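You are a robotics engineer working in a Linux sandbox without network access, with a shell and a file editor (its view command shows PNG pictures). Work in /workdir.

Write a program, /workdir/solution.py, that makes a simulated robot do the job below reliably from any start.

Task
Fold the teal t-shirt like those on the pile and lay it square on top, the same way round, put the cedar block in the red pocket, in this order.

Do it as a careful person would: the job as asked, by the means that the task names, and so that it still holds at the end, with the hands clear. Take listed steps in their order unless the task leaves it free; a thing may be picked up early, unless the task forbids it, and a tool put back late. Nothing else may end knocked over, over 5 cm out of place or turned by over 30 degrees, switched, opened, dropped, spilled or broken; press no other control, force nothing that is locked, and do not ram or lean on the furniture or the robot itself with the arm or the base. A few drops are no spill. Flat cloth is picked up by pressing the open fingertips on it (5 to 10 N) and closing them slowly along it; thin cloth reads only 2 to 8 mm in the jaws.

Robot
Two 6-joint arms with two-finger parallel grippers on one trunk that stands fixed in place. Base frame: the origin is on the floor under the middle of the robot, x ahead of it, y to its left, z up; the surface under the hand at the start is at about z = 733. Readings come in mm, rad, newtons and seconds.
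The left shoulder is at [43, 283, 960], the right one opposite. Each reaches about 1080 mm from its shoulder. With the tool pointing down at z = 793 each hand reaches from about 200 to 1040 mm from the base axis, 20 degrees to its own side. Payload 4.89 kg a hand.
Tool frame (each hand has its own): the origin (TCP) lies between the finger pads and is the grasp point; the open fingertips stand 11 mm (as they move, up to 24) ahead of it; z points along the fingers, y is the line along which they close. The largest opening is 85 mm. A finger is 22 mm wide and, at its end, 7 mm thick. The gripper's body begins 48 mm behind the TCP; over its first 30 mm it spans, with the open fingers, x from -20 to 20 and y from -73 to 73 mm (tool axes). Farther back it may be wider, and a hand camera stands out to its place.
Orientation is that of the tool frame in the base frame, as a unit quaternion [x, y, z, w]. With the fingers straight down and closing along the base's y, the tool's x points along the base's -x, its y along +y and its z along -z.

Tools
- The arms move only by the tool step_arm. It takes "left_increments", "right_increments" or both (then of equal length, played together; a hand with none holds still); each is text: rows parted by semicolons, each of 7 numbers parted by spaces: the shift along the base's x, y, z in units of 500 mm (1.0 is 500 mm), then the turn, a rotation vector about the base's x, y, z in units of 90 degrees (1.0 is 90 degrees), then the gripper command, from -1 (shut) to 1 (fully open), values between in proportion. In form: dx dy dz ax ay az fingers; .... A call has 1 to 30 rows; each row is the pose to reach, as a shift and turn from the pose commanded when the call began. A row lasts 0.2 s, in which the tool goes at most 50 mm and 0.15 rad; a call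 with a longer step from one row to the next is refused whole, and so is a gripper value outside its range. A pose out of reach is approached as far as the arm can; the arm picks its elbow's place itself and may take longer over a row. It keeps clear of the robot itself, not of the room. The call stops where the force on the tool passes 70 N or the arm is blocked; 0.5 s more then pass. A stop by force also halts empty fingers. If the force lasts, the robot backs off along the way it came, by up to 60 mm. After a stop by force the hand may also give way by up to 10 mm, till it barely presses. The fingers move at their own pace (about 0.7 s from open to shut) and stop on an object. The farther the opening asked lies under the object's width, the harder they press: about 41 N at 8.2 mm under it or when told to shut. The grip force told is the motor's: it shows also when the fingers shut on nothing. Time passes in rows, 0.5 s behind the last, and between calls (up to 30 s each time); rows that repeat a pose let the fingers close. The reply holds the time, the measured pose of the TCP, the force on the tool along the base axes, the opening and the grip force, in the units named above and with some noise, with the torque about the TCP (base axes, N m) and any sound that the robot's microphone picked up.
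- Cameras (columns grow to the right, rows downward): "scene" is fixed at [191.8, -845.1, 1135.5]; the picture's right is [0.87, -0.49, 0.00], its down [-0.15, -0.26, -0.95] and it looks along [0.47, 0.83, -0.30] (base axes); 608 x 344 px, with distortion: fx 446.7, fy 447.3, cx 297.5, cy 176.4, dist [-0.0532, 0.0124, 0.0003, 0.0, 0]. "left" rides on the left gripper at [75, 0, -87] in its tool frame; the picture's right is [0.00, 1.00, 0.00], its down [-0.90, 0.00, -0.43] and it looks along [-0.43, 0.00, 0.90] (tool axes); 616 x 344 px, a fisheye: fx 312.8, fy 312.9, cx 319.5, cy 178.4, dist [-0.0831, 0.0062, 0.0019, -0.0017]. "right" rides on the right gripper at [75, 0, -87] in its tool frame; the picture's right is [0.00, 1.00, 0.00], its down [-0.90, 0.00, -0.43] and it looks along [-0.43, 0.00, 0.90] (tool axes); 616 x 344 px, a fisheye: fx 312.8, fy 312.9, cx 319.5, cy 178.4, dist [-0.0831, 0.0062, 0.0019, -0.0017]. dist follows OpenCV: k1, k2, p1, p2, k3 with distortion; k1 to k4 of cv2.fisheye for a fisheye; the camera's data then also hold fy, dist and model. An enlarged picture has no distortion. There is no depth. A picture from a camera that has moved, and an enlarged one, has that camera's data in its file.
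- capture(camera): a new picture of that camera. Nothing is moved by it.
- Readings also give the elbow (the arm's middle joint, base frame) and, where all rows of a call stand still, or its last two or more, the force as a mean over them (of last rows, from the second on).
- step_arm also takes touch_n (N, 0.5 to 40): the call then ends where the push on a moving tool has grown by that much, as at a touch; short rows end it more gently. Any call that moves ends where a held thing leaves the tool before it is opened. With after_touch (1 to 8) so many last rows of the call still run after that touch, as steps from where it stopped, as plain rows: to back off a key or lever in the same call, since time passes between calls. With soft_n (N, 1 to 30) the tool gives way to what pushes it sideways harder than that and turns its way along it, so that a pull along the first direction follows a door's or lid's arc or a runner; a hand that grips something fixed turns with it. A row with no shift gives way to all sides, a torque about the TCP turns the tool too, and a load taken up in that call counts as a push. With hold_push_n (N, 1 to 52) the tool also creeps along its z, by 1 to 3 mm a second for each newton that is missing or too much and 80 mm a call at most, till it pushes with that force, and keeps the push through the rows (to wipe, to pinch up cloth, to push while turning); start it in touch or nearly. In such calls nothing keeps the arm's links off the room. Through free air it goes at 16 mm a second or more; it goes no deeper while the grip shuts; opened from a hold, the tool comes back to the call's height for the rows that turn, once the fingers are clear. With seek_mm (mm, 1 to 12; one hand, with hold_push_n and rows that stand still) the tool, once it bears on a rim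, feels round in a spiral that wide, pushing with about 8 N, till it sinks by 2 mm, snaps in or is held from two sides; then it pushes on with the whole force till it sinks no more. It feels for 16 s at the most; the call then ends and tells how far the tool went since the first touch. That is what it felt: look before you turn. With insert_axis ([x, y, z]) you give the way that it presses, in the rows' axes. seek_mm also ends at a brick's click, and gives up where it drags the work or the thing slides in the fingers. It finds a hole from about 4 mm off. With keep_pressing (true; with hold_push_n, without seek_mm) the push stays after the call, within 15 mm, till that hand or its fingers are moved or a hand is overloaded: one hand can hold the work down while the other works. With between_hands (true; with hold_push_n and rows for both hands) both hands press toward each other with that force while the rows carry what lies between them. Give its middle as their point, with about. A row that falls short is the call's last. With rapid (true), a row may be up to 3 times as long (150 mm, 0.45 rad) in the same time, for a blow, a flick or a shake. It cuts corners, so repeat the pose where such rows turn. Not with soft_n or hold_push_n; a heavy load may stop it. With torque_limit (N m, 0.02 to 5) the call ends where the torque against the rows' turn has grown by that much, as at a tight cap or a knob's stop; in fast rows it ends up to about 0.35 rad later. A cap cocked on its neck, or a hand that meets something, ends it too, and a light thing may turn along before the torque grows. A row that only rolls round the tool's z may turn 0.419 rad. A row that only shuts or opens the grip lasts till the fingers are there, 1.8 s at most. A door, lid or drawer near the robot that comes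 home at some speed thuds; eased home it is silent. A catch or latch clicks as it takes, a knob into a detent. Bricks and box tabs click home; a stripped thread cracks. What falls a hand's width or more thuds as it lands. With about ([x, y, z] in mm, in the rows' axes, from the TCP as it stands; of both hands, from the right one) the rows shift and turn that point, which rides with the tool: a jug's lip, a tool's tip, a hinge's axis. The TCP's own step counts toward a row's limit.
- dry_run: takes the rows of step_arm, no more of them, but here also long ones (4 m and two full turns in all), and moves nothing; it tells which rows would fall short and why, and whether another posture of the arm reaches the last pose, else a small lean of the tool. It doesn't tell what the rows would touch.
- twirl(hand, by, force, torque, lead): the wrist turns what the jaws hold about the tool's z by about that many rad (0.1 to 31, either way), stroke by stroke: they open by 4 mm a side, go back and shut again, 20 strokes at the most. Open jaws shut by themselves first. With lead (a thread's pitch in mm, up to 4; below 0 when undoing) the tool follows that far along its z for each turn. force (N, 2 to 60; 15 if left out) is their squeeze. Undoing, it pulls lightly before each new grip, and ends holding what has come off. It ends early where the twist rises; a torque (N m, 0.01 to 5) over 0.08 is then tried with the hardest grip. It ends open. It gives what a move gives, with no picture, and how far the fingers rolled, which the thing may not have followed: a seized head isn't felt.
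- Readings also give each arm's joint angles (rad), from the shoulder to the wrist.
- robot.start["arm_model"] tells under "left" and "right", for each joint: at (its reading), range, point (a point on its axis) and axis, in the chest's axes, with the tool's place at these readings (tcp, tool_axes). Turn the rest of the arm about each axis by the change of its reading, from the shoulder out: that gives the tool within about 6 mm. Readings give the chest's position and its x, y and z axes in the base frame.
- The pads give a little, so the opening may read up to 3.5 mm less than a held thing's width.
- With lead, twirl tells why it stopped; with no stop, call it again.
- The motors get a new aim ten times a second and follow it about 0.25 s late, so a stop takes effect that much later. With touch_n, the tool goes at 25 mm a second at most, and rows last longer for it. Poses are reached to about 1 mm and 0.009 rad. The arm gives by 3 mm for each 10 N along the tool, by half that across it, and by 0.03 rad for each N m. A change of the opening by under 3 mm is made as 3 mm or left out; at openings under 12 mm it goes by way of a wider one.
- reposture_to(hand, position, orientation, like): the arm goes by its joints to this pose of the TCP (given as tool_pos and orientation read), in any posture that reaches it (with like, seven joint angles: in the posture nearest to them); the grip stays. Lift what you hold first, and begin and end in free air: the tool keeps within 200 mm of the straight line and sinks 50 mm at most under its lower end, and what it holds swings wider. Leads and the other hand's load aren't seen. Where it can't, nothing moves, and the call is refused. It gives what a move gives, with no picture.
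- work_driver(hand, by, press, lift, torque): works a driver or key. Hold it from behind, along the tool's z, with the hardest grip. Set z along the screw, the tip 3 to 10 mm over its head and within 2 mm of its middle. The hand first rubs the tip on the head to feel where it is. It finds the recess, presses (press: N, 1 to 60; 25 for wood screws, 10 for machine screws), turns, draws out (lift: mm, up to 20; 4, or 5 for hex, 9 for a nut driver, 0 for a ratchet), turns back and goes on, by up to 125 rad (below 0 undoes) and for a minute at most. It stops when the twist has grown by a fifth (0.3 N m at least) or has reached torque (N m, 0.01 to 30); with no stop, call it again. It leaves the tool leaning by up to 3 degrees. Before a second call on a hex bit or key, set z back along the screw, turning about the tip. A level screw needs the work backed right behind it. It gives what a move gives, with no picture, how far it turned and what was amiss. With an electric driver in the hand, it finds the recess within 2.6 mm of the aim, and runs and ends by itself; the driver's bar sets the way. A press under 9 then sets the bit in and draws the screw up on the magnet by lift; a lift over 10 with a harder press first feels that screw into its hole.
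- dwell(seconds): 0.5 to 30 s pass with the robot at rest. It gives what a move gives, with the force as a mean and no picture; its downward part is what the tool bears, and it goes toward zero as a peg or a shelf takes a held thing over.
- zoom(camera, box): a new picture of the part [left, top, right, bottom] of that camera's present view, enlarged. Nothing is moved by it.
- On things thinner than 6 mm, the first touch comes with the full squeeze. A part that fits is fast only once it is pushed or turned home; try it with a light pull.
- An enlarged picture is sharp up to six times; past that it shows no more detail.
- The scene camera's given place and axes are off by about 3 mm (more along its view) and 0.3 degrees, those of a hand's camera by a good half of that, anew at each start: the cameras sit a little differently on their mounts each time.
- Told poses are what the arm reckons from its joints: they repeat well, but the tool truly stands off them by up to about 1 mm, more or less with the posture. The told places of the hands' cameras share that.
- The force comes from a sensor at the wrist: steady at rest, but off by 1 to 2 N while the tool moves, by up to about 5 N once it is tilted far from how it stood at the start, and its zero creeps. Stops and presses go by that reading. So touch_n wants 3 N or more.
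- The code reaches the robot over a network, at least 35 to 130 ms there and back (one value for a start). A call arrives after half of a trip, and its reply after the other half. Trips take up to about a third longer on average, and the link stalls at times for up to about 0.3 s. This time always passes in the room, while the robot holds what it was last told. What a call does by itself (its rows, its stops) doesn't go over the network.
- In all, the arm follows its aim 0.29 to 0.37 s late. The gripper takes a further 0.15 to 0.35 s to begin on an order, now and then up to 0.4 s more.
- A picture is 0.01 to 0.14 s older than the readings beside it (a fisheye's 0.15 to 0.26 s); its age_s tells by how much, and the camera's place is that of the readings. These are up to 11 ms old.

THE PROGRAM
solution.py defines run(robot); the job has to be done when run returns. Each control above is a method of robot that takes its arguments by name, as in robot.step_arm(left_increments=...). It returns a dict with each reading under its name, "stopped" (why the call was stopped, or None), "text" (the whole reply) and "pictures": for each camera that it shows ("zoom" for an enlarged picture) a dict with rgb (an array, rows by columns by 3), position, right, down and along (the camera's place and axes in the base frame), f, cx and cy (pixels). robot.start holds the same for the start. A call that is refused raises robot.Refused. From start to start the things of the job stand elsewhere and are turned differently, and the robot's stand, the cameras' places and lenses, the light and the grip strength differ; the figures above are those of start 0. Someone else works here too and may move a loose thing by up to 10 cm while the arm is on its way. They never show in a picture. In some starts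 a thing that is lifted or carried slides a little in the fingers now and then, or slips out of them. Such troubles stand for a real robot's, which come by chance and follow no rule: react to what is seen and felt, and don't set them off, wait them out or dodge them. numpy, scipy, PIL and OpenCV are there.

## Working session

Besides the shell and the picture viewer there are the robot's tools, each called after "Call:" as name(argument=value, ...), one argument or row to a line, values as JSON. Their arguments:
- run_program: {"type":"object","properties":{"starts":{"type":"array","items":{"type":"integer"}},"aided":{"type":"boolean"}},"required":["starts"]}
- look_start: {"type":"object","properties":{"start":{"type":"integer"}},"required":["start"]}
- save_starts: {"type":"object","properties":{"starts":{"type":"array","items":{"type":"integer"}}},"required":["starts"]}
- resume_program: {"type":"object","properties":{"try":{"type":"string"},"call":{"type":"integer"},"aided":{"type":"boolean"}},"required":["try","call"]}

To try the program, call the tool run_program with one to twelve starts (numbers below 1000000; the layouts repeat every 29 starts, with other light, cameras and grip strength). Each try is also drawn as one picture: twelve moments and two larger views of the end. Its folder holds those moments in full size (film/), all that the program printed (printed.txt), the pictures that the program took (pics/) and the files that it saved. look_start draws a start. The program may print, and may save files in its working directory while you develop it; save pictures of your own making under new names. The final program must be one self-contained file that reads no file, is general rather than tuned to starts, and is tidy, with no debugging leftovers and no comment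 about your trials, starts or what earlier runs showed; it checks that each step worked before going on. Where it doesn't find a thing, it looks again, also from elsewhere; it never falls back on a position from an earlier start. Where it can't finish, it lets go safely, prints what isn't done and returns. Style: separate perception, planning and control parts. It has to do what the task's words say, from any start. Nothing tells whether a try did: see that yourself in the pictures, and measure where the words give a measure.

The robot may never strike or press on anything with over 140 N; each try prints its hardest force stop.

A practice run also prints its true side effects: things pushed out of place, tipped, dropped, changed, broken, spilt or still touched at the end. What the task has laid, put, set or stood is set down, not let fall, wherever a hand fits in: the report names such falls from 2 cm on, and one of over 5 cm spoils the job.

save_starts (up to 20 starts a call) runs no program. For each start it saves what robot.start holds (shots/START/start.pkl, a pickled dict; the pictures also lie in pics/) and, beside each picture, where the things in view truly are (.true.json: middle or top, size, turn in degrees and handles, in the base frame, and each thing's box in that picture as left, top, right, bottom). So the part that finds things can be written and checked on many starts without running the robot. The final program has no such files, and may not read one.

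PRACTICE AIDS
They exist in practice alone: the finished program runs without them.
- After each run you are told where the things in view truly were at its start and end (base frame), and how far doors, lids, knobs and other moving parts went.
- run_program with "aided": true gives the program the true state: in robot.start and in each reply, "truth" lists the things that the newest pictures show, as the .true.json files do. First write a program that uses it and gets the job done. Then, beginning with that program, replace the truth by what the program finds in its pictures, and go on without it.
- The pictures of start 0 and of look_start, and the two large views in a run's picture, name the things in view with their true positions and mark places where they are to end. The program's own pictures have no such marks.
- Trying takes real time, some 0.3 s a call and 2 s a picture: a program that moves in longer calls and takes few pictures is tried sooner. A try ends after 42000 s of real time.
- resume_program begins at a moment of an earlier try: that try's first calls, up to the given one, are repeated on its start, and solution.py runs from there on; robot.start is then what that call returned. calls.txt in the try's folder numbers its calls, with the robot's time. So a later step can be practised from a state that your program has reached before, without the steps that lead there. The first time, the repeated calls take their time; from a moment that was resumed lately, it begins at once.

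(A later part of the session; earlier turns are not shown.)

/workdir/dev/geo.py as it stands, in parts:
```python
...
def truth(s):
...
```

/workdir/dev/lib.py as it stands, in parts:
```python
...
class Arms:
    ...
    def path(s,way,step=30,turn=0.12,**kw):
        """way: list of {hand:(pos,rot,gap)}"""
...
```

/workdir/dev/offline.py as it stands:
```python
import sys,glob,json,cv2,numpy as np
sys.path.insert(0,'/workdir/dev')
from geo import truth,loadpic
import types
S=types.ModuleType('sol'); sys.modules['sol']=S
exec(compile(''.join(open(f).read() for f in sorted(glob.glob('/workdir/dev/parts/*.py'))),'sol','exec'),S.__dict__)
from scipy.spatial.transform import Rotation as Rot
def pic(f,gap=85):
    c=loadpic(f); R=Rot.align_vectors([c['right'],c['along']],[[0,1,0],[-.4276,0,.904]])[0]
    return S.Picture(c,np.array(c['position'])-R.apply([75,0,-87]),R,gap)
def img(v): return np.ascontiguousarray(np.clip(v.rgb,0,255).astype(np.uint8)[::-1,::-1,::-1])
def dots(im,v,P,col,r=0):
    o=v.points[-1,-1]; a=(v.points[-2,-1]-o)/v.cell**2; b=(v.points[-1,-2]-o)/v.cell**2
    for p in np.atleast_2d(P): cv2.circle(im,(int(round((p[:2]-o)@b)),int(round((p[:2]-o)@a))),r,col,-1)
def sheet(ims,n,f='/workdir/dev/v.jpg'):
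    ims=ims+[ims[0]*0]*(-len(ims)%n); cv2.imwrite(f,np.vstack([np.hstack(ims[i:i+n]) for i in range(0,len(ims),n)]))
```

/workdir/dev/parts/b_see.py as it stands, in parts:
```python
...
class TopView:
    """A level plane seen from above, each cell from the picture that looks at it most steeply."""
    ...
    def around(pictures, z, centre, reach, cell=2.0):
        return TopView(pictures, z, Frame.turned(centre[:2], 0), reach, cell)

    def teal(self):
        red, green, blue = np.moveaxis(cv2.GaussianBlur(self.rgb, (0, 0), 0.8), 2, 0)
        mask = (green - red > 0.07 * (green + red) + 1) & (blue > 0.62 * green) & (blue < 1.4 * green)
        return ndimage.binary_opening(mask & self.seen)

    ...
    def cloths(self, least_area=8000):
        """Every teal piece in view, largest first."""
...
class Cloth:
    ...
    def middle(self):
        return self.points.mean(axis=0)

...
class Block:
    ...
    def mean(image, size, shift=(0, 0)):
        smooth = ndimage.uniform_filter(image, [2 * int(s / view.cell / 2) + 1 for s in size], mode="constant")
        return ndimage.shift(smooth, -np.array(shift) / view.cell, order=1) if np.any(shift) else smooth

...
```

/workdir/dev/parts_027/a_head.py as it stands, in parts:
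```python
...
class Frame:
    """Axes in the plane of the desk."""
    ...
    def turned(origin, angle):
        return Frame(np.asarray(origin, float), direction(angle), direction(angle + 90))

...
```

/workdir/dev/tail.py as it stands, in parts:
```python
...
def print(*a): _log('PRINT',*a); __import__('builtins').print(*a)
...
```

Call:
run_program(
  starts=[290018,319020,585,587,589,591,592,594,595,596,597,599],
)

```text
start 290018: the program ran to its end; ended at 327 s after 167 calls; force stops 0; side effects: none; picture: runs/029_start290018/film.png
truly, at the start (base frame, mm): teal t-shirt middle [842.0, 108.0, 742.0], its own corners (two of the hem, then the upper outer ends) [[1076.0, -55.0, 741.0], [1072.0, 278.0, 742.0], [724.0, 359.0, 743.0], [731.0, -146.0, 743.0]], the middle of its top edge [639.0, 106.0, 741.0], 100% lying open; cedar block middle [898.0, -214.0, 753.0], turned 166.0 degrees; red pocket top [634.0, 479.0, 744.0], turned -88.0 degrees; keeping tray middle [766.0, 523.0, 747.0], turned -88.0 degrees; folded teal t-shirt middle [805.0, 521.0, 773.0]; folded teal t-shirt middle [799.0, 526.0, 753.0]
truly, at the end (base frame, mm): teal t-shirt middle [790.0, 530.0, 784.0], its own corners (two of the hem, then the upper outer ends) [[886.0, 579.0, 776.0], [924.0, 510.0, 779.0], [799.0, 600.0, 788.0], [777.0, 494.0, 782.0]], the middle of its top edge [899.0, 540.0, 789.0], 26% lying open; cedar block middle [633.0, 477.0, 761.0], turned -178.0 degrees; red pocket top [634.0, 479.0, 744.0], turned -88.0 degrees; shallow basket middle [724.0, -297.0, 764.0], turned -90.0 degrees; keeping tray middle [766.0, 523.0, 747.0], turned -88.0 degrees; folded teal t-shirt middle [805.0, 520.0, 766.0]; folded teal t-shirt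 middle [799.0, 526.0, 751.0]
truly, parts that move: numbering press knob turns from 0 (shut) to 18 (open) degrees: -0 at the start, -0 to -0 on the way, -0 at the end; desk right top drawer slides from 0 (shut) to 360 (open) mm: 61.8 at the start, 61.8 to 61.8 on the way, 61.8 at the end; postal scale tare key slides from 0 (shut) to 3 (open) mm: -0 at the start, -0 to -0 on the way, -0 at the end; library seal press lever turns from 0 (shut) to 26 (open) degrees: -0 at the start, -0 to -0 on the way, -0 at the end; library seal press seal die slides from 0 (shut) to 16 (open) mm: -0 at the start, -0 to -0 on the way, -0 at the end; postage printer print key slides from 0 (shut) to 3 (open) mm: -0 at the start, -0 to -0 on the way, -0 at the end; sleeve heat sealer bar turns from 0 (shut) to 24 (open) degrees: -0 at the start, -0 to -0 on the way, -0 at the end; desk right second drawer slides from 0 (shut) to 360 (open) mm: 0 at the start, 0 to 0 on the way, 0 at the end

start 319020: the program ran to its end; ended at 301 s after 156 calls; force stops 0; side effects: none; picture: runs/029_start319020/film.png
truly, at the start (base frame, mm): teal t-shirt middle [663.0, 73.0, 724.0], its own corners (two of the hem, then the upper outer ends) [[889.0, -94.0, 723.0], [886.0, 236.0, 723.0], [537.0, 315.0, 723.0], [669.0, -42.0, 741.0]], the middle of its top edge [459.0, 60.0, 723.0], 96% lying open; cedar block middle [717.0, -253.0, 735.0], turned -154.0 degrees; red pocket top [441.0, 450.0, 726.0], turned -90.0 degrees; folded teal t-shirt middle [614.0, 484.0, 755.0]; shallow basket middle [534.0, -339.0, 746.0], turned -90.0 degrees; folded teal t-shirt middle [608.0, 490.0, 735.0]; keeping tray middle [575.0, 489.0, 729.0], turned -90.0 degrees; sleeved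 postcard middle [823.0, 426.0, 722.0], turned 91.0 degrees; numbering press knob middle [760.0, -373.0, 796.0], turned to -0.0 degrees (shut 0.0, open 18.0); numbering press middle [764.0, -373.0, 764.0], turned -90.0 degrees; lot ticket middle [824.0, 596.0, 722.0], turned -92.0 degrees
truly, at the end (base frame, mm): teal t-shirt middle [597.0, 488.0, 764.0], its own corners (two of the hem, then the upper outer ends) [[723.0, 549.0, 762.0], [711.0, 454.0, 764.0], [618.0, 549.0, 767.0], [576.0, 450.0, 761.0]], the middle of its top edge [704.0, 480.0, 766.0], 25% lying open; cedar block middle [439.0, 449.0, 743.0], turned 0.0 degrees; red pocket top [441.0, 450.0, 726.0], turned -90.0 degrees; shallow basket middle [534.0, -339.0, 746.0], turned -90.0 degrees; folded teal t-shirt middle [614.0, 484.0, 747.0]; keeping tray middle [575.0, 489.0, 729.0], turned -90.0 degrees; folded teal t-shirt middle [608.0, 490.0, 732.0]; numbering press knob middle [760.0, -373.0, 796.0], turned to -0.0 degrees (shut 0.0, open 18.0); numbering press middle [764.0, -373.0, 764.0], turned -90.0 degrees; sleeved postcard middle [823.0, 426.0, 722.0], turned 91.0 degrees
truly, parts that move: numbering press knob turns from 0 (shut) to 18 (open) degrees: -0 at the start, -0 to -0 on the way, -0 at the end; postage printer print key slides from 0 (shut) to 3 (open) mm: -0 at the start, -0 to -0 on the way, -0 at the end; postal scale tare key slides from 0 (shut) to 3 (open) mm: -0 at the start, -0 to -0 on the way, -0 at the end; library seal press lever turns from 0 (shut) to 26 (open) degrees: -0 at the start, -0 to -0 on the way, -0 at the end; sleeve heat sealer bar turns from 0 (shut) to 24 (open) degrees: -0 at the start, -0 to -0 on the way, -0 at the end; desk right top drawer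 slides from 0 (shut) to 360 (open) mm: 0 at the start, 0 to 0 on the way, 0 at the end; library seal press seal die slides from 0 (shut) to 16 (open) mm: -0 at the start, -0 to -0 on the way, -0 at the end

start 585: the program ran to its end; ended at 292 s after 154 calls; force stops 0; side effects: none; picture: runs/029_start585/film.png
truly, at the start (base frame, mm): teal t-shirt middle [669.0, -17.0, 740.0], its own corners (two of the hem, then the upper outer ends) [[903.0, -180.0, 739.0], [898.0, 153.0, 740.0], [550.0, 233.0, 740.0], [558.0, -272.0, 740.0]], the middle of its top edge [466.0, -21.0, 739.0], 100% lying open; cedar block middle [679.0, -335.0, 751.0], turned 175.0 degrees; red pocket top [509.0, 363.0, 742.0], turned -97.0 degrees; numbering press knob middle [724.0, -463.0, 812.0], turned to -0.0 degrees (shut 0.0, open 18.0); folded teal t-shirt middle [685.0, 377.0, 771.0]; keeping tray middle [647.0, 386.0, 745.0], turned -97.0 degrees; folded teal t-shirt middle [680.0, 383.0, 751.0]; numbering press middle [728.0, -463.0, 780.0], turned -97.0 degrees; shallow basket middle [502.0, -405.0, 762.0], turned -97.0 degrees; sleeved postcard middle [872.0, 325.0, 738.0], turned -96.0 degrees; postage printer print key middle [1013.0, -285.0, 868.0], slid to -0.0 (shut 0.0, open 3.0)
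truly, at the end (base frame, mm): teal t-shirt middle [674.0, 381.0, 781.0], its own corners (two of the hem, then the upper outer ends) [[801.0, 407.0, 779.0], [788.0, 332.0, 781.0], [689.0, 431.0, 779.0], [688.0, 310.0, 784.0]], the middle of its top edge [782.0, 364.0, 785.0], 26% lying open; cedar block middle [509.0, 361.0, 759.0], turned 172.0 degrees; red pocket top [509.0, 363.0, 742.0], turned -97.0 degrees; shallow basket middle [502.0, -405.0, 762.0], turned -97.0 degrees; keeping tray middle [647.0, 386.0, 745.0], turned -97.0 degrees; numbering press knob middle [724.0, -463.0, 812.0], turned to -0.0 degrees (shut 0.0, open 18.0); folded teal t-shirt middle [686.0, 377.0, 763.0]; folded teal t-shirt middle [680.0, 383.0, 749.0]; numbering press middle [728.0, -463.0, 780.0], turned -97.0 degrees; desk right top drawer middle [550.0, -276.0, 584.0], slid to 0.0 (shut 0.0, open 360.0)
truly, parts that move: numbering press knob turns from 0 (shut) to 18 (open) degrees: -0 at the start, -0 to -0 on the way, -0 at the end; postage printer print key slides from 0 (shut) to 3 (open) mm: -0 at the start, -0 to -0 on the way, -0 at the end; postal scale tare key slides from 0 (shut) to 3 (open) mm: -0 at the start, -0 to -0 on the way, -0 at the end; library seal press lever turns from 0 (shut) to 26 (open) degrees: -0 at the start, -0 to -0 on the way, -0 at the end; desk right top drawer slides from 0 (shut) to 360 (open) mm: 0 at the start, 0 to 0 on the way, 0 at the end; desk right second drawer slides from 0 (shut) to 360 (open) mm: 0 at the start, 0 to 0 on the way, 0 at the end; sleeve heat sealer bar turns from 0 (shut) to 24 (open) degrees: -0 at the start, -0 to -0 on the way, -0 at the end; library seal press seal die slides from 0 (shut) to 16 (open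) mm: -0 at the start, -0 to -0 on the way, -0 at the end

start 587: the program ran to its end; ended at 328 s after 166 calls; force stops 0; side effects: none; picture: runs/029_start587/film.png
truly, at the start (base frame, mm): teal t-shirt middle [844.0, -64.0, 738.0], its own corners (two of the hem, then the upper outer ends) [[1069.0, -240.0, 737.0], [1083.0, 93.0, 738.0], [740.0, 193.0, 738.0], [719.0, -311.0, 738.0]], the middle of its top edge [642.0, -56.0, 737.0], 100% lying open; cedar block middle [889.0, -389.0, 749.0], turned -177.0 degrees; red pocket top [661.0, 294.0, 740.0], turned -92.0 degrees; keeping tray middle [796.0, 329.0, 743.0], turned -92.0 degrees; folded teal t-shirt middle [835.0, 323.0, 769.0]; folded teal t-shirt middle [829.0, 329.0, 749.0]; shallow basket middle [698.0, -460.0, 760.0], turned -94.0 degrees
truly, at the end (base frame, mm): teal t-shirt middle [820.0, 321.0, 781.0], its own corners (two of the hem, then the upper outer ends) [[933.0, 353.0, 773.0], [921.0, 291.0, 774.0], [818.0, 373.0, 778.0], [842.0, 247.0, 789.0]], the middle of its top edge [931.0, 304.0, 777.0], 26% lying open; cedar block middle [661.0, 294.0, 757.0], turned 177.0 degrees; red pocket top [661.0, 294.0, 740.0], turned -92.0 degrees; shallow basket middle [698.0, -460.0, 760.0], turned -94.0 degrees; keeping tray middle [796.0, 329.0, 743.0], turned -92.0 degrees; folded teal t-shirt middle [835.0, 323.0, 762.0]; folded teal t-shirt middle [829.0, 329.0, 747.0]
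truly, parts that move: postal scale tare key slides from 0 (shut) to 3 (open) mm: -0 at the start, -0 to -0 on the way, -0 at the end; numbering press knob turns from 0 (shut) to 18 (open) degrees: -0 at the start, -0 to -0 on the way, -0 at the end; library seal press lever turns from 0 (shut) to 26 (open) degrees: -0 at the start, -0 to -0 on the way, -0 at the end; postage printer print key slides from 0 (shut) to 3 (open) mm: -0 at the start, -0 to -0 on the way, -0 at the end; desk right top drawer slides from 0 (shut) to 360 (open) mm: 0 at the start, 0 to 0 on the way, 0 at the end; desk right second drawer slides from 0 (shut) to 360 (open) mm: 0 at the start, 0 to 0 on the way, 0 at the end; sleeve heat sealer bar turns from 0 (shut) to 24 (open) degrees: -0 at the start, -0 to -0 on the way, -0 at the end; library seal press seal die slides from 0 (shut) to 16 (open) mm: -0 at the start, -0 to -0 on the way, -0 at the end

start 589: the program ran to its end; ended at 307 s after 154 calls; force stops 0; side effects: none; picture: runs/029_start589/film.png
truly, at the start (base frame, mm): teal t-shirt middle [781.0, -103.0, 732.0], its own corners (two of the hem, then the upper outer ends) [[1017.0, -264.0, 732.0], [1009.0, 69.0, 732.0], [661.0, 147.0, 733.0], [672.0, -358.0, 733.0]], the middle of its top edge [578.0, -107.0, 732.0], 100% lying open; cedar block middle [850.0, -427.0, 744.0], turned 146.0 degrees; red pocket top [615.0, 284.0, 735.0], turned -93.0 degrees; shallow basket middle [617.0, -491.0, 755.0], turned -96.0 degrees; numbering press knob middle [839.0, -548.0, 805.0], turned to -0.0 degrees (shut 0.0, open 18.0); folded teal t-shirt middle [790.0, 309.0, 764.0]; keeping tray middle [751.0, 316.0, 738.0], turned -93.0 degrees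; folded teal t-shirt middle [784.0, 315.0, 744.0]; numbering press middle [843.0, -548.0, 773.0], turned -96.0 degrees; desk right top drawer middle [664.0, -362.0, 577.0], slid to 0.0 (shut 0.0, open 360.0)
truly, at the end (base frame, mm): teal t-shirt middle [780.0, 319.0, 778.0], its own corners (two of the hem, then the upper outer ends) [[888.0, 347.0, 771.0], [867.0, 270.0, 773.0], [797.0, 365.0, 781.0], [809.0, 257.0, 784.0]], the middle of its top edge [899.0, 310.0, 774.0], 26% lying open; cedar block middle [615.0, 282.0, 752.0], turned 176.0 degrees; red pocket top [615.0, 284.0, 735.0], turned -93.0 degrees; shallow basket middle [617.0, -491.0, 755.0], turned -96.0 degrees; keeping tray middle [751.0, 316.0, 738.0], turned -93.0 degrees; folded teal t-shirt middle [790.0, 310.0, 758.0]; folded teal t-shirt middle [784.0, 315.0, 742.0]; numbering press knob middle [839.0, -548.0, 805.0], turned to -0.0 degrees (shut 0.0, open 18.0)
truly, parts that move: numbering press knob turns from 0 (shut) to 18 (open) degrees: -0 at the start, -0 to -0 on the way, -0 at the end; desk right top drawer slides from 0 (shut) to 360 (open) mm: 0 at the start, 0 to 0 on the way, 0 at the end; library seal press lever turns from 0 (shut) to 26 (open) degrees: -0 at the start, -0 to -0 on the way, -0 at the end; postal scale tare key slides from 0 (shut) to 3 (open) mm: -0 at the start, -0 to -0 on the way, -0 at the end; postage printer print key slides from 0 (shut) to 3 (open) mm: -0 at the start, -0 to -0 on the way, -0 at the end; desk right second drawer slides from 0 (shut) to 360 (open) mm: 0 at the start, 0 to 0 on the way, 0 at the end; sleeve heat sealer bar turns from 0 (shut) to 24 (open) degrees: -0 at the start, -0 to -0 on the way, -0 at the end; library seal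 press seal die slides from 0 (shut) to 16 (open) mm: -0 at the start, -0 to -0 on the way, -0 at the end

start 591: the program ran to its end; ended at 299 s after 154 calls; force stops 0; side effects: none; picture: runs/029_start591/film.png
truly, at the start (base frame, mm): teal t-shirt middle [728.0, 108.0, 740.0], its own corners (two of the hem, then the upper outer ends) [[959.0, -59.0, 739.0], [960.0, 274.0, 740.0], [614.0, 361.0, 740.0], [612.0, -144.0, 740.0]], the middle of its top edge [525.0, 109.0, 739.0], 100% lying open; cedar block middle [813.0, -212.0, 751.0], turned 177.0 degrees; red pocket top [500.0, 484.0, 742.0], turned -92.0 degrees; shallow basket middle [620.0, -298.0, 762.0], turned -89.0 degrees; folded teal t-shirt middle [674.0, 515.0, 771.0]; keeping tray middle [635.0, 520.0, 745.0], turned -92.0 degrees; folded teal t-shirt middle [668.0, 521.0, 751.0]; numbering press knob middle [846.0, -326.0, 813.0], turned to -0.0 degrees (shut 0.0, open 18.0); sleeved postcard middle [880.0, 475.0, 738.0], turned 93.0 degrees; desk right top drawer middle [647.0, -165.0, 584.0], slid to 0.0 (shut 0.0, open 360.0); numbering press middle [850.0, -326.0, 780.0], turned -88.0 degrees
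truly, at the end (base frame, mm): teal t-shirt middle [661.0, 512.0, 782.0], its own corners (two of the hem, then the upper outer ends) [[779.0, 560.0, 777.0], [775.0, 462.0, 775.0], [667.0, 549.0, 786.0], [679.0, 451.0, 785.0]], the middle of its top edge [769.0, 512.0, 788.0], 27% lying open; cedar block middle [499.0, 483.0, 759.0], turned 178.0 degrees; red pocket top [500.0, 484.0, 742.0], turned -92.0 degrees; shallow basket middle [620.0, -298.0, 762.0], turned -89.0 degrees; keeping tray middle [635.0, 520.0, 745.0], turned -92.0 degrees; folded teal t-shirt middle [674.0, 515.0, 763.0]; folded teal t-shirt middle [668.0, 521.0, 749.0]; numbering press knob middle [846.0, -326.0, 813.0], turned to -0.0 degrees (shut 0.0, open 18.0); numbering press middle [850.0, -326.0, 780.0], turned -88.0 degrees
truly, parts that move: numbering press knob turns from 0 (shut) to 18 (open) degrees: -0 at the start, -0 to -0 on the way, -0 at the end; desk right top drawer slides from 0 (shut) to 360 (open) mm: 0 at the start, 0 to 0 on the way, 0 at the end; postage printer print key slides from 0 (shut) to 3 (open) mm: -0 at the start, -0 to -0 on the way, -0 at the end; postal scale tare key slides from 0 (shut) to 3 (open) mm: -0 at the start, -0 to -0 on the way, -0 at the end; library seal press lever turns from 0 (shut) to 26 (open) degrees: -0 at the start, -0 to -0 on the way, -0 at the end; library seal press seal die slides from 0 (shut) to 16 (open) mm: -0 at the start, -0 to -0 on the way, -0 at the end; desk right second drawer slides from 0 (shut) to 360 (open) mm: 0 at the start, 0 to 0 on the way, 0 at the end; sleeve heat sealer bar turns from 0 (shut) to 24 (open) degrees: -0 at the start, -0 to -0 on the way, -0 at the end

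start 592: the program ran to its end; ended at 298 s after 155 calls; force stops 0; side effects: none; picture: runs/029_start592/film.png
truly, at the start (base frame, mm): teal t-shirt middle [701.0, 125.0, 724.0], its own corners (two of the hem, then the upper outer ends) [[471.0, 292.0, 722.0], [469.0, -40.0, 723.0], [819.0, -82.0, 724.0], [819.0, 375.0, 723.0]], the middle of its top edge [901.0, 121.0, 722.0], 100% lying open; cedar block middle [815.0, -176.0, 735.0], turned -174.0 degrees; red pocket top [448.0, 424.0, 726.0], turned -81.0 degrees; folded teal t-shirt middle [613.0, 485.0, 754.0]; keeping tray middle [574.0, 484.0, 729.0], turned -81.0 degrees; shallow basket middle [607.0, -276.0, 746.0], turned -83.0 degrees; folded teal t-shirt middle [606.0, 490.0, 734.0]; numbering press knob middle [840.0, -299.0, 796.0], turned to -0.0 degrees (shut 0.0, open 18.0); numbering press middle [843.0, -298.0, 764.0], turned -84.0 degrees; desk right top drawer middle [592.0, -158.0, 568.0], slid to 37.2 (shut 0.0, open 360.0); sleeved postcard middle [813.0, 503.0, 721.0], turned -83.0 degrees
truly, at the end (base frame, mm): teal t-shirt middle [604.0, 486.0, 765.0], its own corners (two of the hem, then the upper outer ends) [[699.0, 558.0, 760.0], [709.0, 463.0, 756.0], [600.0, 534.0, 762.0], [647.0, 430.0, 777.0]], the middle of its top edge [719.0, 507.0, 763.0], 27% lying open; cedar block middle [447.0, 422.0, 743.0], turned -171.0 degrees; red pocket top [448.0, 424.0, 726.0], turned -81.0 degrees; folded teal t-shirt middle [614.0, 485.0, 746.0]; keeping tray middle [574.0, 484.0, 729.0], turned -81.0 degrees; shallow basket middle [608.0, -277.0, 746.0], turned -83.0 degrees; folded teal t-shirt middle [607.0, 490.0, 732.0]; numbering press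 knob middle [840.0, -299.0, 796.0], turned to -0.0 degrees (shut 0.0, open 18.0); sleeved postcard middle [813.0, 503.0, 721.0], turned -83.0 degrees; numbering press middle [843.0, -298.0, 764.0], turned -84.0 degrees
truly, parts that move: numbering press knob turns from 0 (shut) to 18 (open) degrees: -0 at the start, -0 to -0 on the way, -0 at the end; desk right top drawer slides from 0 (shut) to 360 (open) mm: 37.2 at the start, 37.2 to 37.2 on the way, 37.2 at the end; postage printer print key slides from 0 (shut) to 3 (open) mm: -0 at the start, -0 to -0 on the way, -0 at the end; postal scale tare key slides from 0 (shut) to 3 (open) mm: -0 at the start, -0 to -0 on the way, -0 at the end; library seal press lever turns from 0 (shut) to 26 (open) degrees: -0 at the start, -0 to -0 on the way, -0 at the end; sleeve heat sealer bar turns from 0 (shut) to 24 (open) degrees: -0 at the start, -0 to -0 on the way, -0 at the end; library seal press seal die slides from 0 (shut) to 16 (open) mm: -0 at the start, -0 to -0 on the way, -0 at the end

start 594: the program ran to its end; ended at 301 s after 154 calls; force stops 0; side effects: none; picture: runs/029_start594/film.png
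truly, at the start (base frame, mm): teal t-shirt middle [704.0, 25.0, 734.0], its own corners (two of the hem, then the upper outer ends) [[936.0, -142.0, 733.0], [936.0, 191.0, 734.0], [590.0, 277.0, 735.0], [589.0, -228.0, 735.0]], the middle of its top edge [501.0, 25.0, 733.0], 100% lying open; cedar block middle [762.0, -290.0, 746.0], turned -171.0 degrees; red pocket top [481.0, 413.0, 737.0], turned -89.0 degrees; folded teal t-shirt middle [654.0, 451.0, 765.0]; folded teal t-shirt middle [647.0, 457.0, 745.0]; keeping tray middle [615.0, 455.0, 740.0], turned -89.0 degrees; shallow basket middle [595.0, -384.0, 757.0], turned -88.0 degrees; sleeved postcard middle [856.0, 392.0, 732.0], turned -87.0 degrees; numbering press knob middle [823.0, -409.0, 807.0], turned to -0.0 degrees (shut 0.0, open 18.0); lot ticket middle [851.0, 562.0, 732.0], turned -90.0 degrees; numbering press middle [826.0, -409.0, 775.0], turned -88.0 degrees; library seal press lever middle [769.0, 740.0, 864.0], turned to -0.0 degrees (shut 0.0, open 26.0); library seal press seal die middle [796.0, 740.0, 790.0], slid to -0.0 (shut 0.0, open 16.0); library seal press middle [796.0, 740.0, 782.0], turned -88.0 degrees
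truly, at the end (base frame, mm): teal t-shirt middle [631.0, 448.0, 778.0], its own corners (two of the hem, then the upper outer ends) [[724.0, 489.0, 775.0], [738.0, 410.0, 771.0], [632.0, 497.0, 779.0], [664.0, 389.0, 785.0]], the middle of its top edge [742.0, 451.0, 777.0], 26% lying open; cedar block middle [481.0, 409.0, 754.0], turned 180.0 degrees; red pocket top [481.0, 413.0, 737.0], turned -89.0 degrees; shallow basket middle [595.0, -384.0, 757.0], turned -88.0 degrees; folded teal t-shirt middle [654.0, 450.0, 760.0]; keeping tray middle [615.0, 455.0, 740.0], turned -89.0 degrees; folded teal t-shirt middle [647.0, 456.0, 744.0]; numbering press knob middle [823.0, -409.0, 807.0], turned to -0.0 degrees (shut 0.0, open 18.0); numbering press middle [826.0, -409.0, 775.0], turned -88.0 degrees; sleeved postcard middle [856.0, 392.0, 732.0], turned -87.0 degrees
truly, parts that move: numbering press knob turns from 0 (shut) to 18 (open) degrees: -0 at the start, -0 to -0 on the way, -0 at the end; library seal press lever turns from 0 (shut) to 26 (open) degrees: -0 at the start, -0 to -0 on the way, -0 at the end; library seal press seal die slides from 0 (shut) to 16 (open) mm: -0 at the start, -0 to -0 on the way, -0 at the end; postal scale tare key slides from 0 (shut) to 3 (open) mm: -0 at the start, -0 to -0 on the way, -0 at the end; postage printer print key slides from 0 (shut) to 3 (open) mm: -0 at the start, -0 to -0 on the way, -0 at the end; desk right top drawer slides from 0 (shut) to 360 (open) mm: 0 at the start, 0 to 0 on the way, 0 at the end; sleeve heat sealer bar turns from 0 (shut) to 24 (open) degrees: -0 at the start, -0 to -0 on the way, -0 at the end

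start 595: the program ran to its end; ended at 19 s after 17 calls; force stops 0; side effects: none; picture: runs/029_start595/film.png
truly, at the start (base frame, mm): teal t-shirt middle [810.0, -28.0, 730.0], its own corners (two of the hem, then the upper outer ends) [[606.0, 173.0, 730.0], [555.0, -156.0, 730.0], [884.0, -295.0, 731.0], [962.0, 204.0, 731.0]], the middle of its top edge [1010.0, -59.0, 730.0], 100% lying open; cedar block middle [824.0, -349.0, 742.0], turned 174.0 degrees; red pocket top [626.0, 380.0, 733.0], turned -98.0 degrees; folded teal t-shirt middle [802.0, 390.0, 762.0]; keeping tray middle [764.0, 400.0, 736.0], turned -98.0 degrees; folded teal t-shirt middle [797.0, 397.0, 742.0]; sleeved postcard middle [1002.0, 315.0, 729.0], turned -96.0 degrees; shallow basket middle [629.0, -414.0, 753.0], turned -97.0 degrees
truly, at the end (base frame, mm): teal t-shirt middle [810.0, -28.0, 730.0], its own corners (two of the hem, then the upper outer ends) [[606.0, 173.0, 730.0], [555.0, -156.0, 730.0], [884.0, -295.0, 731.0], [962.0, 204.0, 731.0]], the middle of its top edge [1010.0, -59.0, 730.0], 100% lying open; cedar block middle [824.0, -349.0, 742.0], turned 174.0 degrees; red pocket top [626.0, 380.0, 733.0], turned -98.0 degrees
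truly, parts that move: numbering press knob turns from 0 (shut) to 18 (open) degrees: -0 at the start, -0 to -0 on the way, -0 at the end
Not done: the shirt is not folded and on the pile, so the block was left where it is (the shirt and the pile were not both found).

start 596: the program ran to its end; ended at 320 s after 167 calls; force stops 0; side effects: none; picture: runs/029_start596/film.png
truly, at the start (base frame, mm): teal t-shirt middle [853.0, 19.0, 727.0], its own corners (two of the hem, then the upper outer ends) [[1078.0, -159.0, 726.0], [1086.0, 174.0, 726.0], [740.0, 264.0, 726.0], [767.0, -61.0, 746.0]], the middle of its top edge [651.0, 14.0, 726.0], 98% lying open; cedar block middle [928.0, -310.0, 738.0], turned 175.0 degrees; red pocket top [647.0, 391.0, 729.0], turned -89.0 degrees; keeping tray middle [780.0, 433.0, 732.0], turned -89.0 degrees; folded teal t-shirt middle [819.0, 430.0, 758.0]; folded teal t-shirt middle [813.0, 435.0, 738.0]; shallow basket middle [724.0, -392.0, 749.0], turned -91.0 degrees; numbering press knob middle [957.0, -426.0, 799.0], turned to -0.0 degrees (shut 0.0, open 18.0); sleeved postcard middle [1018.0, 374.0, 725.0], turned 91.0 degrees
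truly, at the end (base frame, mm): teal t-shirt middle [806.0, 426.0, 772.0], its own corners (two of the hem, then the upper outer ends) [[899.0, 483.0, 764.0], [922.0, 398.0, 771.0], [830.0, 484.0, 774.0], [791.0, 414.0, 765.0]], the middle of its top edge [922.0, 422.0, 774.0], 27% lying open; cedar block middle [646.0, 390.0, 746.0], turned -178.0 degrees; red pocket top [647.0, 391.0, 729.0], turned -89.0 degrees; shallow basket middle [724.0, -392.0, 749.0], turned -91.0 degrees; keeping tray middle [780.0, 433.0, 732.0], turned -89.0 degrees; folded teal t-shirt middle [819.0, 430.0, 753.0]; folded teal t-shirt middle [813.0, 435.0, 736.0]
truly, parts that move: numbering press knob turns from 0 (shut) to 18 (open) degrees: -0 at the start, -0 to -0 on the way, -0 at the end; desk right top drawer slides from 0 (shut) to 360 (open) mm: 59.6 at the start, 59.6 to 59.6 on the way, 59.6 at the end; postal scale tare key slides from 0 (shut) to 3 (open) mm: -0 at the start, -0 to -0 on the way, -0 at the end; library seal press lever turns from 0 (shut) to 26 (open) degrees: -0 at the start, -0 to -0 on the way, -0 at the end; library seal press seal die slides from 0 (shut) to 16 (open) mm: -0 at the start, -0 to -0 on the way, -0 at the end; postage printer print key slides from 0 (shut) to 3 (open) mm: -0 at the start, -0 to -0 on the way, -0 at the end; sleeve heat sealer bar turns from 0 (shut) to 24 (open) degrees: -0 at the start, -0 to -0 on the way, -0 at the end; desk right second drawer slides from 0 (shut) to 360 (open) mm: 0 at the start, 0 to 0 on the way, 0 at the end

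start 597: the program ran to its end; ended at 307 s after 156 calls; force stops 0; side effects: none; picture: runs/029_start597/film.png
truly, at the start (base frame, mm): teal t-shirt middle [728.0, 82.0, 742.0], its own corners (two of the hem, then the upper outer ends) [[541.0, 299.0, 741.0], [463.0, -25.0, 742.0], [780.0, -190.0, 743.0], [898.0, 301.0, 743.0]], the middle of its top edge [925.0, 35.0, 741.0], 100% lying open; cedar block middle [805.0, -242.0, 754.0], turned 174.0 degrees; red pocket top [522.0, 486.0, 745.0], turned -94.0 degrees; folded teal t-shirt middle [697.0, 508.0, 773.0]; shallow basket middle [564.0, -334.0, 765.0], turned -93.0 degrees; numbering press knob middle [795.0, -358.0, 815.0], turned to -0.0 degrees (shut 0.0, open 18.0); keeping tray middle [658.0, 516.0, 748.0], turned -94.0 degrees; folded teal t-shirt middle [691.0, 514.0, 753.0]; numbering press middle [799.0, -358.0, 783.0], turned -93.0 degrees; sleeved postcard middle [898.0, 437.0, 740.0], turned -92.0 degrees; desk right top drawer middle [611.0, -181.0, 587.0], slid to 0.0 (shut 0.0, open 360.0)
truly, at the end (base frame, mm): teal t-shirt middle [682.0, 515.0, 784.0], its own corners (two of the hem, then the upper outer ends) [[804.0, 556.0, 778.0], [793.0, 474.0, 778.0], [703.0, 573.0, 789.0], [684.0, 470.0, 785.0]], the middle of its top edge [790.0, 506.0, 788.0], 25% lying open; cedar block middle [520.0, 485.0, 762.0], turned 176.0 degrees; red pocket top [522.0, 486.0, 745.0], turned -94.0 degrees; shallow basket middle [564.0, -334.0, 765.0], turned -93.0 degrees; keeping tray middle [658.0, 516.0, 748.0], turned -94.0 degrees; folded teal t-shirt middle [697.0, 508.0, 766.0]; numbering press knob middle [795.0, -358.0, 815.0], turned to -0.0 degrees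 (shut 0.0, open 18.0); folded teal t-shirt middle [691.0, 514.0, 751.0]; numbering press middle [799.0, -358.0, 783.0], turned -93.0 degrees
truly, parts that move: numbering press knob turns from 0 (shut) to 18 (open) degrees: -0 at the start, -0 to -0 on the way, -0 at the end; desk right top drawer slides from 0 (shut) to 360 (open) mm: 0 at the start, 0 to 0 on the way, 0 at the end; postage printer print key slides from 0 (shut) to 3 (open) mm: -0 at the start, -0 to -0 on the way, -0 at the end; postal scale tare key slides from 0 (shut) to 3 (open) mm: -0 at the start, -0 to -0 on the way, -0 at the end; library seal press lever turns from 0 (shut) to 26 (open) degrees: -0 at the start, -0 to -0 on the way, -0 at the end; library seal press seal die slides from 0 (shut) to 16 (open) mm: -0 at the start, -0 to -0 on the way, -0 at the end; sleeve heat sealer bar turns from 0 (shut) to 24 (open) degrees: -0 at the start, -0 to -0 on the way, -0 at the end

start 599: the program ran to its end; ended at 303 s after 155 calls; force stops 0; side effects: none; picture: runs/029_start599/film.png
truly, at the start (base frame, mm): teal t-shirt middle [721.0, 168.0, 732.0], its own corners (two of the hem, then the upper outer ends) [[459.0, 283.0, 732.0], [528.0, -43.0, 733.0], [885.0, -55.0, 733.0], [781.0, 439.0, 733.0]], the middle of its top edge [919.0, 210.0, 732.0], 100% lying open; cedar block middle [829.0, -140.0, 744.0], turned -177.0 degrees; red pocket top [460.0, 530.0, 735.0], turned -86.0 degrees; folded teal t-shirt middle [630.0, 577.0, 764.0]; folded teal t-shirt middle [623.0, 582.0, 744.0]; keeping tray middle [591.0, 578.0, 738.0], turned -86.0 degrees; shallow basket middle [627.0, -224.0, 755.0], turned -83.0 degrees; sleeved postcard middle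 [831.0, 544.0, 731.0], turned 97.0 degrees; numbering press knob middle [861.0, -257.0, 805.0], turned to -0.0 degrees (shut 0.0, open 18.0); lot ticket middle [812.0, 713.0, 731.0], turned -86.0 degrees; numbering press middle [864.0, -257.0, 773.0], turned -84.0 degrees; library seal press lever middle [716.0, 884.0, 863.0], turned to -0.0 degrees (shut 0.0, open 26.0)
truly, at the end (base frame, mm): teal t-shirt middle [619.0, 576.0, 776.0], its own corners (two of the hem, then the upper outer ends) [[728.0, 635.0, 771.0], [725.0, 531.0, 771.0], [618.0, 622.0, 774.0], [655.0, 518.0, 782.0]], the middle of its top edge [730.0, 593.0, 773.0], 26% lying open; cedar block middle [460.0, 526.0, 752.0], turned -177.0 degrees; red pocket top [460.0, 530.0, 735.0], turned -86.0 degrees; shallow basket middle [627.0, -224.0, 755.0], turned -83.0 degrees; folded teal t-shirt middle [630.0, 577.0, 757.0]; keeping tray middle [591.0, 578.0, 738.0], turned -86.0 degrees; folded teal t-shirt middle [623.0, 582.0, 742.0]; numbering press knob middle [861.0, -257.0, 805.0], turned to -0.0 degrees (shut 0.0, open 18.0)
truly, parts that move: numbering press knob turns from 0 (shut) to 18 (open) degrees: -0 at the start, -0 to -0 on the way, -0 at the end; library seal press lever turns from 0 (shut) to 26 (open) degrees: -0 at the start, -0 to -0 on the way, -0 at the end; postage printer print key slides from 0 (shut) to 3 (open) mm: -0 at the start, -0 to -0 on the way, -0 at the end; postal scale tare key slides from 0 (shut) to 3 (open) mm: -0 at the start, -0 to -0 on the way, -0 at the end; library seal press seal die slides from 0 (shut) to 16 (open) mm: -0 at the start, -0 to -0 on the way, -0 at the end; sleeve heat sealer bar turns from 0 (shut) to 24 (open) degrees: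 -0 at the start, -0 to -0 on the way, -0 at the end; desk right top drawer slides from 0 (shut) to 360 (open) mm: 0 at the start, 0 to 0 on the way, 0 at the end; desk right second drawer slides from 0 (shut) to 360 (open) mm: 0 at the start, 0 to 0 on the way, 0 at the end
```

```bash
cd /workdir/dev; cat > t27.py <<'E'
from offline import *
d='/workdir/runs/029_start595/pics/'
fs=[f for f in sorted(glob.glob(d+'*.png')) if '000' not in f[-15:]]; print([f[-13:] for f in fs])
P=[pic(f) for f in fs]; ims=[]
for n in (4,8):
    v=S.TopView.around(P[:n],733,(720,100),(480,800),3.0); im=img(v); im2=im.copy()
    for c in v.cloths(20000):
        print(n,c.middle.round(),c.area,len(c.printed)*9); dots(im2,v,c.outline,(0,0,255)); dots(im2,v,c.printed,(255,0,255)) if len(c.printed) else 0
    im3=im.copy(); im3[v.teal()[::-1,::-1]]=(0,255,0)
    ims+=[im,im2,im3]
sheet(ims,3)
E
python3 t27.py
```

```text
['/003_left.png', '004_right.png', '/008_left.png', '009_right.png', '/012_left.png', '013_right.png', '/017_left.png', '018_right.png']
4 [799. 396.] 42408.0 10449
4 [806. 135.] 23454.0 0
8 [799. 396.] 42363.0 10449
8 [784. 126.] 29034.0 0
```

View /workdir/dev/v.jpg

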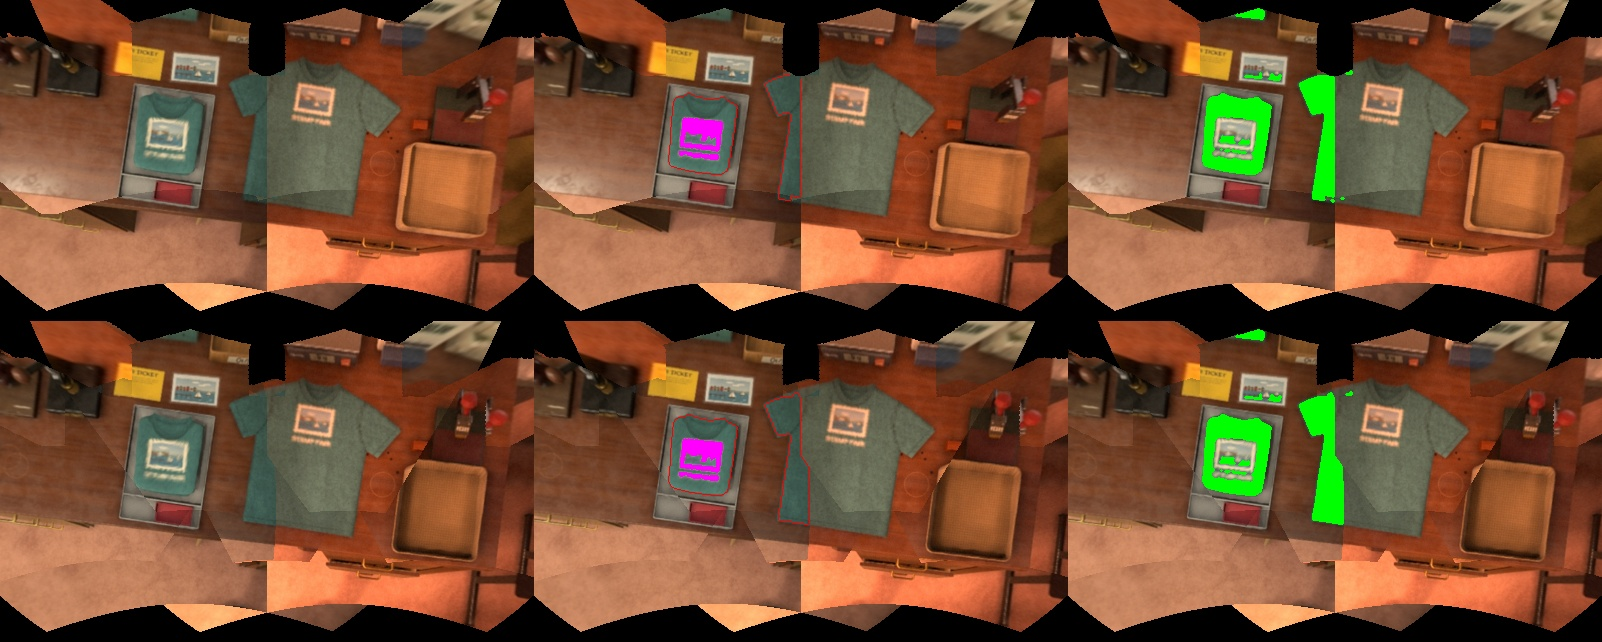

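```bash
cd /workdir/dev; ls ../shots | wc -l; cat > t28.py <<'E'
from offline import *
import re,os,pickle
from scipy import ndimage
def chroma(c): c=np.asarray(c,float); return np.log([c[0]/c[1],c[2]/c[1]])
seen={}
for d in sorted(glob.glob('/workdir/runs/0*_start*')):
    s=int(re.findall(r'start(\d+)',d)[0])
    if int(os.path.basename(d)[:3])<13 or not os.path.exists(d+'/pics/009_right.png') or not os.path.exists(d+'/pics/003_left.png'): continue
    seen[s]=d
out={}
for s,d in seen.items():
    fs={'left':['003_left','008_left'],'right':['004_right','009_right']}
    P={h:[pic(d+'/pics/'+n+'.png') for n in fs[h]] for h in fs}
    T=truth(s%29); c=np.array(T['teal t-shirt']['centre']); row=[]
    for h in P:
        p=P[h][1]; m=np.zeros(p.clear.shape,bool); m[310:340,95:175]=1; m[310:340,465:545]=1
        fing=np.median(cv2.blur(p.rgb,(5,5))[m],0)
        v=S.TopView.around(P[h],c[2],c,40); sh=np.median(v.rgb[v.seen],0)
        v=S.TopView(P[h],c[2],S.Frame.turned(c[:2]+(0,-250),0),(200,15)); x=v.rgb[v.seen]; r=np.log((x[:,0]+1)/(x[:,1]+1)); wd=np.median(x[r>np.percentile(r,50)],0)
        row.append(np.r_[chroma(fing),chroma(sh),chroma(wd),fing[1],sh[1],wd[1]])
    out[s]=np.array(row)
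pickle.dump((seen,out),open('cast.pkl','wb'))
A=np.vstack(list(out.values())); np.set_printoptions(precision=2,suppress=True,linewidth=150)
print(len(A)); print(np.percentile(A,[0,2,10,50,90,98,100],axis=0)); print(out[595]); print(np.corrcoef(A[:,:6].T))
print('shirt-finger',np.percentile(A[:,2:4]-A[:,0:2],[0,5,50,95,100],axis=0).T); print('wood-finger',np.percentile(A[:,4:6]-A[:,0:2],[0,5,50,95,100],axis=0).T); print('wood-shirt',np.percentile(A[:,4:6]-A[:,2:4],[0,5,50,95,100],axis=0).T)
D=np.array([o[0]-o[1] for o in out.values()]); print('left-right',D[:,:6].std(0),(D[:,2:4]-D[:,0:2]).std(0))
E
python3 t28.py
```

```text
29
172
[[ -0.09  -0.55  -0.66  -0.26   0.31  -1.22  10.44  41.47  21.1 ]
 [ -0.    -0.45  -0.55  -0.22   0.42  -1.1   15.63  63.87  29.9 ]
 [  0.07  -0.39  -0.49  -0.16   0.48  -0.88  18.34  71.45  34.75]
 [  0.15  -0.27  -0.41  -0.09   0.59  -0.6   23.71  90.37  44.31]
 [  0.25  -0.18  -0.33  -0.01   0.7   -0.42  30.04 116.04  56.15]
 [  0.3   -0.12  -0.27   0.03   0.77  -0.3   35.66 135.32  64.41]
 [  0.58  -0.05  -0.03   0.07   0.96  -0.19  38.68 145.41  76.55]]
[[  0.27  -0.36  -0.31  -0.14   0.63  -0.67  21.68 100.24  47.5 ]
 [  0.58  -0.55  -0.03  -0.23   0.94  -0.93  22.5  107.88  52.13]]
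[[ 1.   -0.36  0.81 -0.07  0.75 -0.18]
 [-0.36  1.   -0.16  0.64 -0.21  0.51]
 [ 0.81 -0.16  1.    0.    0.54 -0.02]
 [-0.07  0.64  0.    1.   -0.13  0.18]
 [ 0.75 -0.21  0.54 -0.13  1.   -0.27]
 [-0.18  0.51 -0.02  0.18 -0.27  1.  ]]
shirt-finger [[-0.76 -0.64 -0.57 -0.49 -0.45]
 [ 0.04  0.09  0.18  0.32  0.39]]
wood-finger [[ 0.27  0.32  0.44  0.53  0.66]
 [-0.89 -0.66 -0.32 -0.13  0.02]]
wood-shirt [[ 0.77  0.88  1.01  1.13  1.22]
 [-1.21 -0.92 -0.51 -0.28 -0.16]]
left-right [0.11 0.11 0.1  0.08 0.12 0.19] [0.06 0.08]
```

```bash
cd /workdir/dev; cat > t29.py <<'E'
from offline import *
np.set_printoptions(precision=2,suppress=True,linewidth=170)
def chroma(c): c=np.asarray(c,float); return np.log([c[0]/c[1],c[2]/c[1]])
def teal(rgb):
    x=cv2.resize(rgb,None,fx=1/8,fy=1/8,interpolation=cv2.INTER_AREA).reshape(-1,3); x=x[(x[:,1]>.6*np.median(x[:,1]))&(x.max(1)<240)]
    r=x[:,0]/x[:,1]; lo,hi=np.percentile(r,[1,5]); return x[(r>=lo)&(r<=hi)].mean(0)
for d in ('029_start595','029_start591','029_start585'):
  for h in ('left','right'):
    R=[]
    for f in sorted(glob.glob(f'/workdir/runs/{d}/pics/*{h}.png')):
        p=pic(f); m=np.zeros(p.clear.shape,bool); m[310:340,95:175]=1; m[310:340,465:545]=1
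        R.append(np.r_[chroma(np.median(cv2.blur(p.rgb,(5,5))[m],0)),chroma(teal(p.rgb))])
    print(d,h); print(np.array(R).T)
E
python3 t29.py
```

```text
029_start595 left
[[ 0.17  0.26  0.27  0.18  0.27]
 [-0.29 -0.36 -0.36 -0.31 -0.39]
 [-0.36 -0.33 -0.37 -0.33 -0.36]
 [-0.13 -0.14 -0.13 -0.13 -0.12]]
029_start595 right
[[ 0.51  0.55  0.58  0.58  0.59]
 [-0.42 -0.45 -0.55 -0.54 -0.52]
 [ 0.15 -0.03 -0.05 -0.05 -0.02]
 [-0.26 -0.24 -0.23 -0.21 -0.23]]
029_start591 left
[[ 0.1   0.13  0.11  0.11  0.12  0.18  0.11  0.11  0.16  0.1   0.12  0.11  0.11  0.1   0.12  0.12  0.1   0.11  0.13  0.09  0.14  0.1 ]
 [-0.27 -0.36 -0.32 -0.29 -0.31 -0.45 -0.34 -0.25 -0.42 -0.27 -0.32 -0.31 -0.27 -0.26 -0.31 -0.37 -0.26 -0.29 -0.35 -0.25 -0.3  -0.25]
 [-0.46 -0.43 -0.49 -0.47 -0.49 -0.43 -0.46 -0.42 -0.48 -0.47 -0.48 -0.45 -0.49 -0.47 -0.51 -0.45 -0.41 -0.43 -0.18 -0.42 -0.07 -0.43]
 [-0.13 -0.13 -0.11 -0.13 -0.13 -0.13 -0.11 -0.12 -0.1  -0.13 -0.1  -0.12 -0.11 -0.11 -0.12 -0.15 -0.12 -0.12 -0.15 -0.12 -0.17 -0.11]]
029_start591 right
[[ 0.23  0.24  0.26  0.22  0.25  0.24  0.23  0.24  0.18  0.24  0.27  0.18  0.18  0.19  0.23]
 [-0.24 -0.27 -0.3  -0.25 -0.34 -0.25 -0.25 -0.33 -0.21 -0.27 -0.31 -0.16 -0.22 -0.21 -0.21]
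 [-0.33 -0.35 -0.34 -0.35 -0.34 -0.35 -0.35 -0.37 -0.35 -0.32 -0.34  0.07 -0.02  0.09  0.01]
 [-0.12 -0.1  -0.12 -0.09 -0.12 -0.11 -0.12 -0.1  -0.11 -0.12 -0.12 -0.15 -0.09 -0.14 -0.32]]
029_start585 left
[[ 0.19  0.26  0.21  0.2   0.22  0.3   0.23  0.19  0.29  0.2   0.29  0.25  0.23  0.2   0.24  0.26  0.2   0.23  0.26  0.17  0.29  0.19]
 [-0.35 -0.52 -0.4  -0.36 -0.44 -0.64 -0.44 -0.32 -0.56 -0.38 -0.59 -0.35 -0.39 -0.36 -0.45 -0.46 -0.35 -0.43 -0.53 -0.32 -0.52 -0.33]
 [-0.45 -0.43 -0.47 -0.47 -0.48 -0.42 -0.45 -0.44 -0.46 -0.44 -0.46 -0.46 -0.47 -0.47 -0.48 -0.44 -0.4  -0.42 -0.03 -0.4   0.02 -0.42]
 [-0.11 -0.11 -0.09 -0.09 -0.09 -0.11 -0.09 -0.09 -0.08 -0.1  -0.08 -0.1  -0.09 -0.09 -0.09 -0.11 -0.1  -0.09 -0.16 -0.1  -0.19 -0.1 ]]
029_start585 right
[[ 0.29  0.26  0.28  0.26  0.27  0.24  0.29  0.2   0.26  0.33  0.28  0.31  0.31  0.32  0.35]
 [-0.33 -0.36 -0.34 -0.37 -0.34 -0.34 -0.32 -0.3  -0.3  -0.49 -0.33 -0.42 -0.39 -0.41 -0.47]
 [-0.39 -0.37 -0.4  -0.38 -0.4  -0.39 -0.4  -0.4  -0.4  -0.36 -0.38  0.08 -0.03  0.12  0.07]
 [-0.02 -0.04 -0.01 -0.04 -0.02 -0.04 -0.02 -0.02 -0.01 -0.05 -0.04 -0.18 -0.07 -0.15 -0.25]]
```

Call:
save_starts(
  starts=[2000,2001,2002,2003,2004,2005,2006,2007,2008,2009,2010,2011,2012,2013,2014,2015,2016,2017,2018,2019],
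)

```text
shots/2000: start.pkl, pics/000_scene.true.json, pics/000_right.true.json, pics/000_left.true.json
shots/2001: start.pkl, pics/000_scene.true.json, pics/000_right.true.json, pics/000_left.true.json
shots/2002: start.pkl, pics/000_scene.true.json, pics/000_right.true.json, pics/000_left.true.json
shots/2003: start.pkl, pics/000_scene.true.json, pics/000_right.true.json, pics/000_left.true.json
shots/2004: start.pkl, pics/000_scene.true.json, pics/000_right.true.json, pics/000_left.true.json
shots/2005: start.pkl, pics/000_scene.true.json, pics/000_right.true.json, pics/000_left.true.json
shots/2006: start.pkl, pics/000_scene.true.json, pics/000_right.true.json, pics/000_left.true.json
shots/2007: start.pkl, pics/000_scene.true.json, pics/000_right.true.json, pics/000_left.true.json
shots/2008: start.pkl, pics/000_scene.true.json, pics/000_right.true.json, pics/000_left.true.json
shots/2009: start.pkl, pics/000_scene.true.json, pics/000_right.true.json, pics/000_left.true.json
shots/2010: start.pkl, pics/000_scene.true.json, pics/000_right.true.json, pics/000_left.true.json
shots/2011: start.pkl, pics/000_scene.true.json, pics/000_right.true.json, pics/000_left.true.json
shots/2012: start.pkl, pics/000_scene.true.json, pics/000_right.true.json, pics/000_left.true.json
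shots/2013: start.pkl, pics/000_scene.true.json, pics/000_right.true.json, pics/000_left.true.json
shots/2014: start.pkl, pics/000_scene.true.json, pics/000_right.true.json, pics/000_left.true.json
shots/2015: start.pkl, pics/000_scene.true.json, pics/000_right.true.json, pics/000_left.true.json
shots/2016: start.pkl, pics/000_scene.true.json, pics/000_right.true.json, pics/000_left.true.json
shots/2017: start.pkl, pics/000_scene.true.json, pics/000_right.true.json, pics/000_left.true.json
shots/2018: start.pkl, pics/000_scene.true.json, pics/000_right.true.json, pics/000_left.true.json
shots/2019: start.pkl, pics/000_scene.true.json, pics/000_right.true.json, pics/000_left.true.json
```

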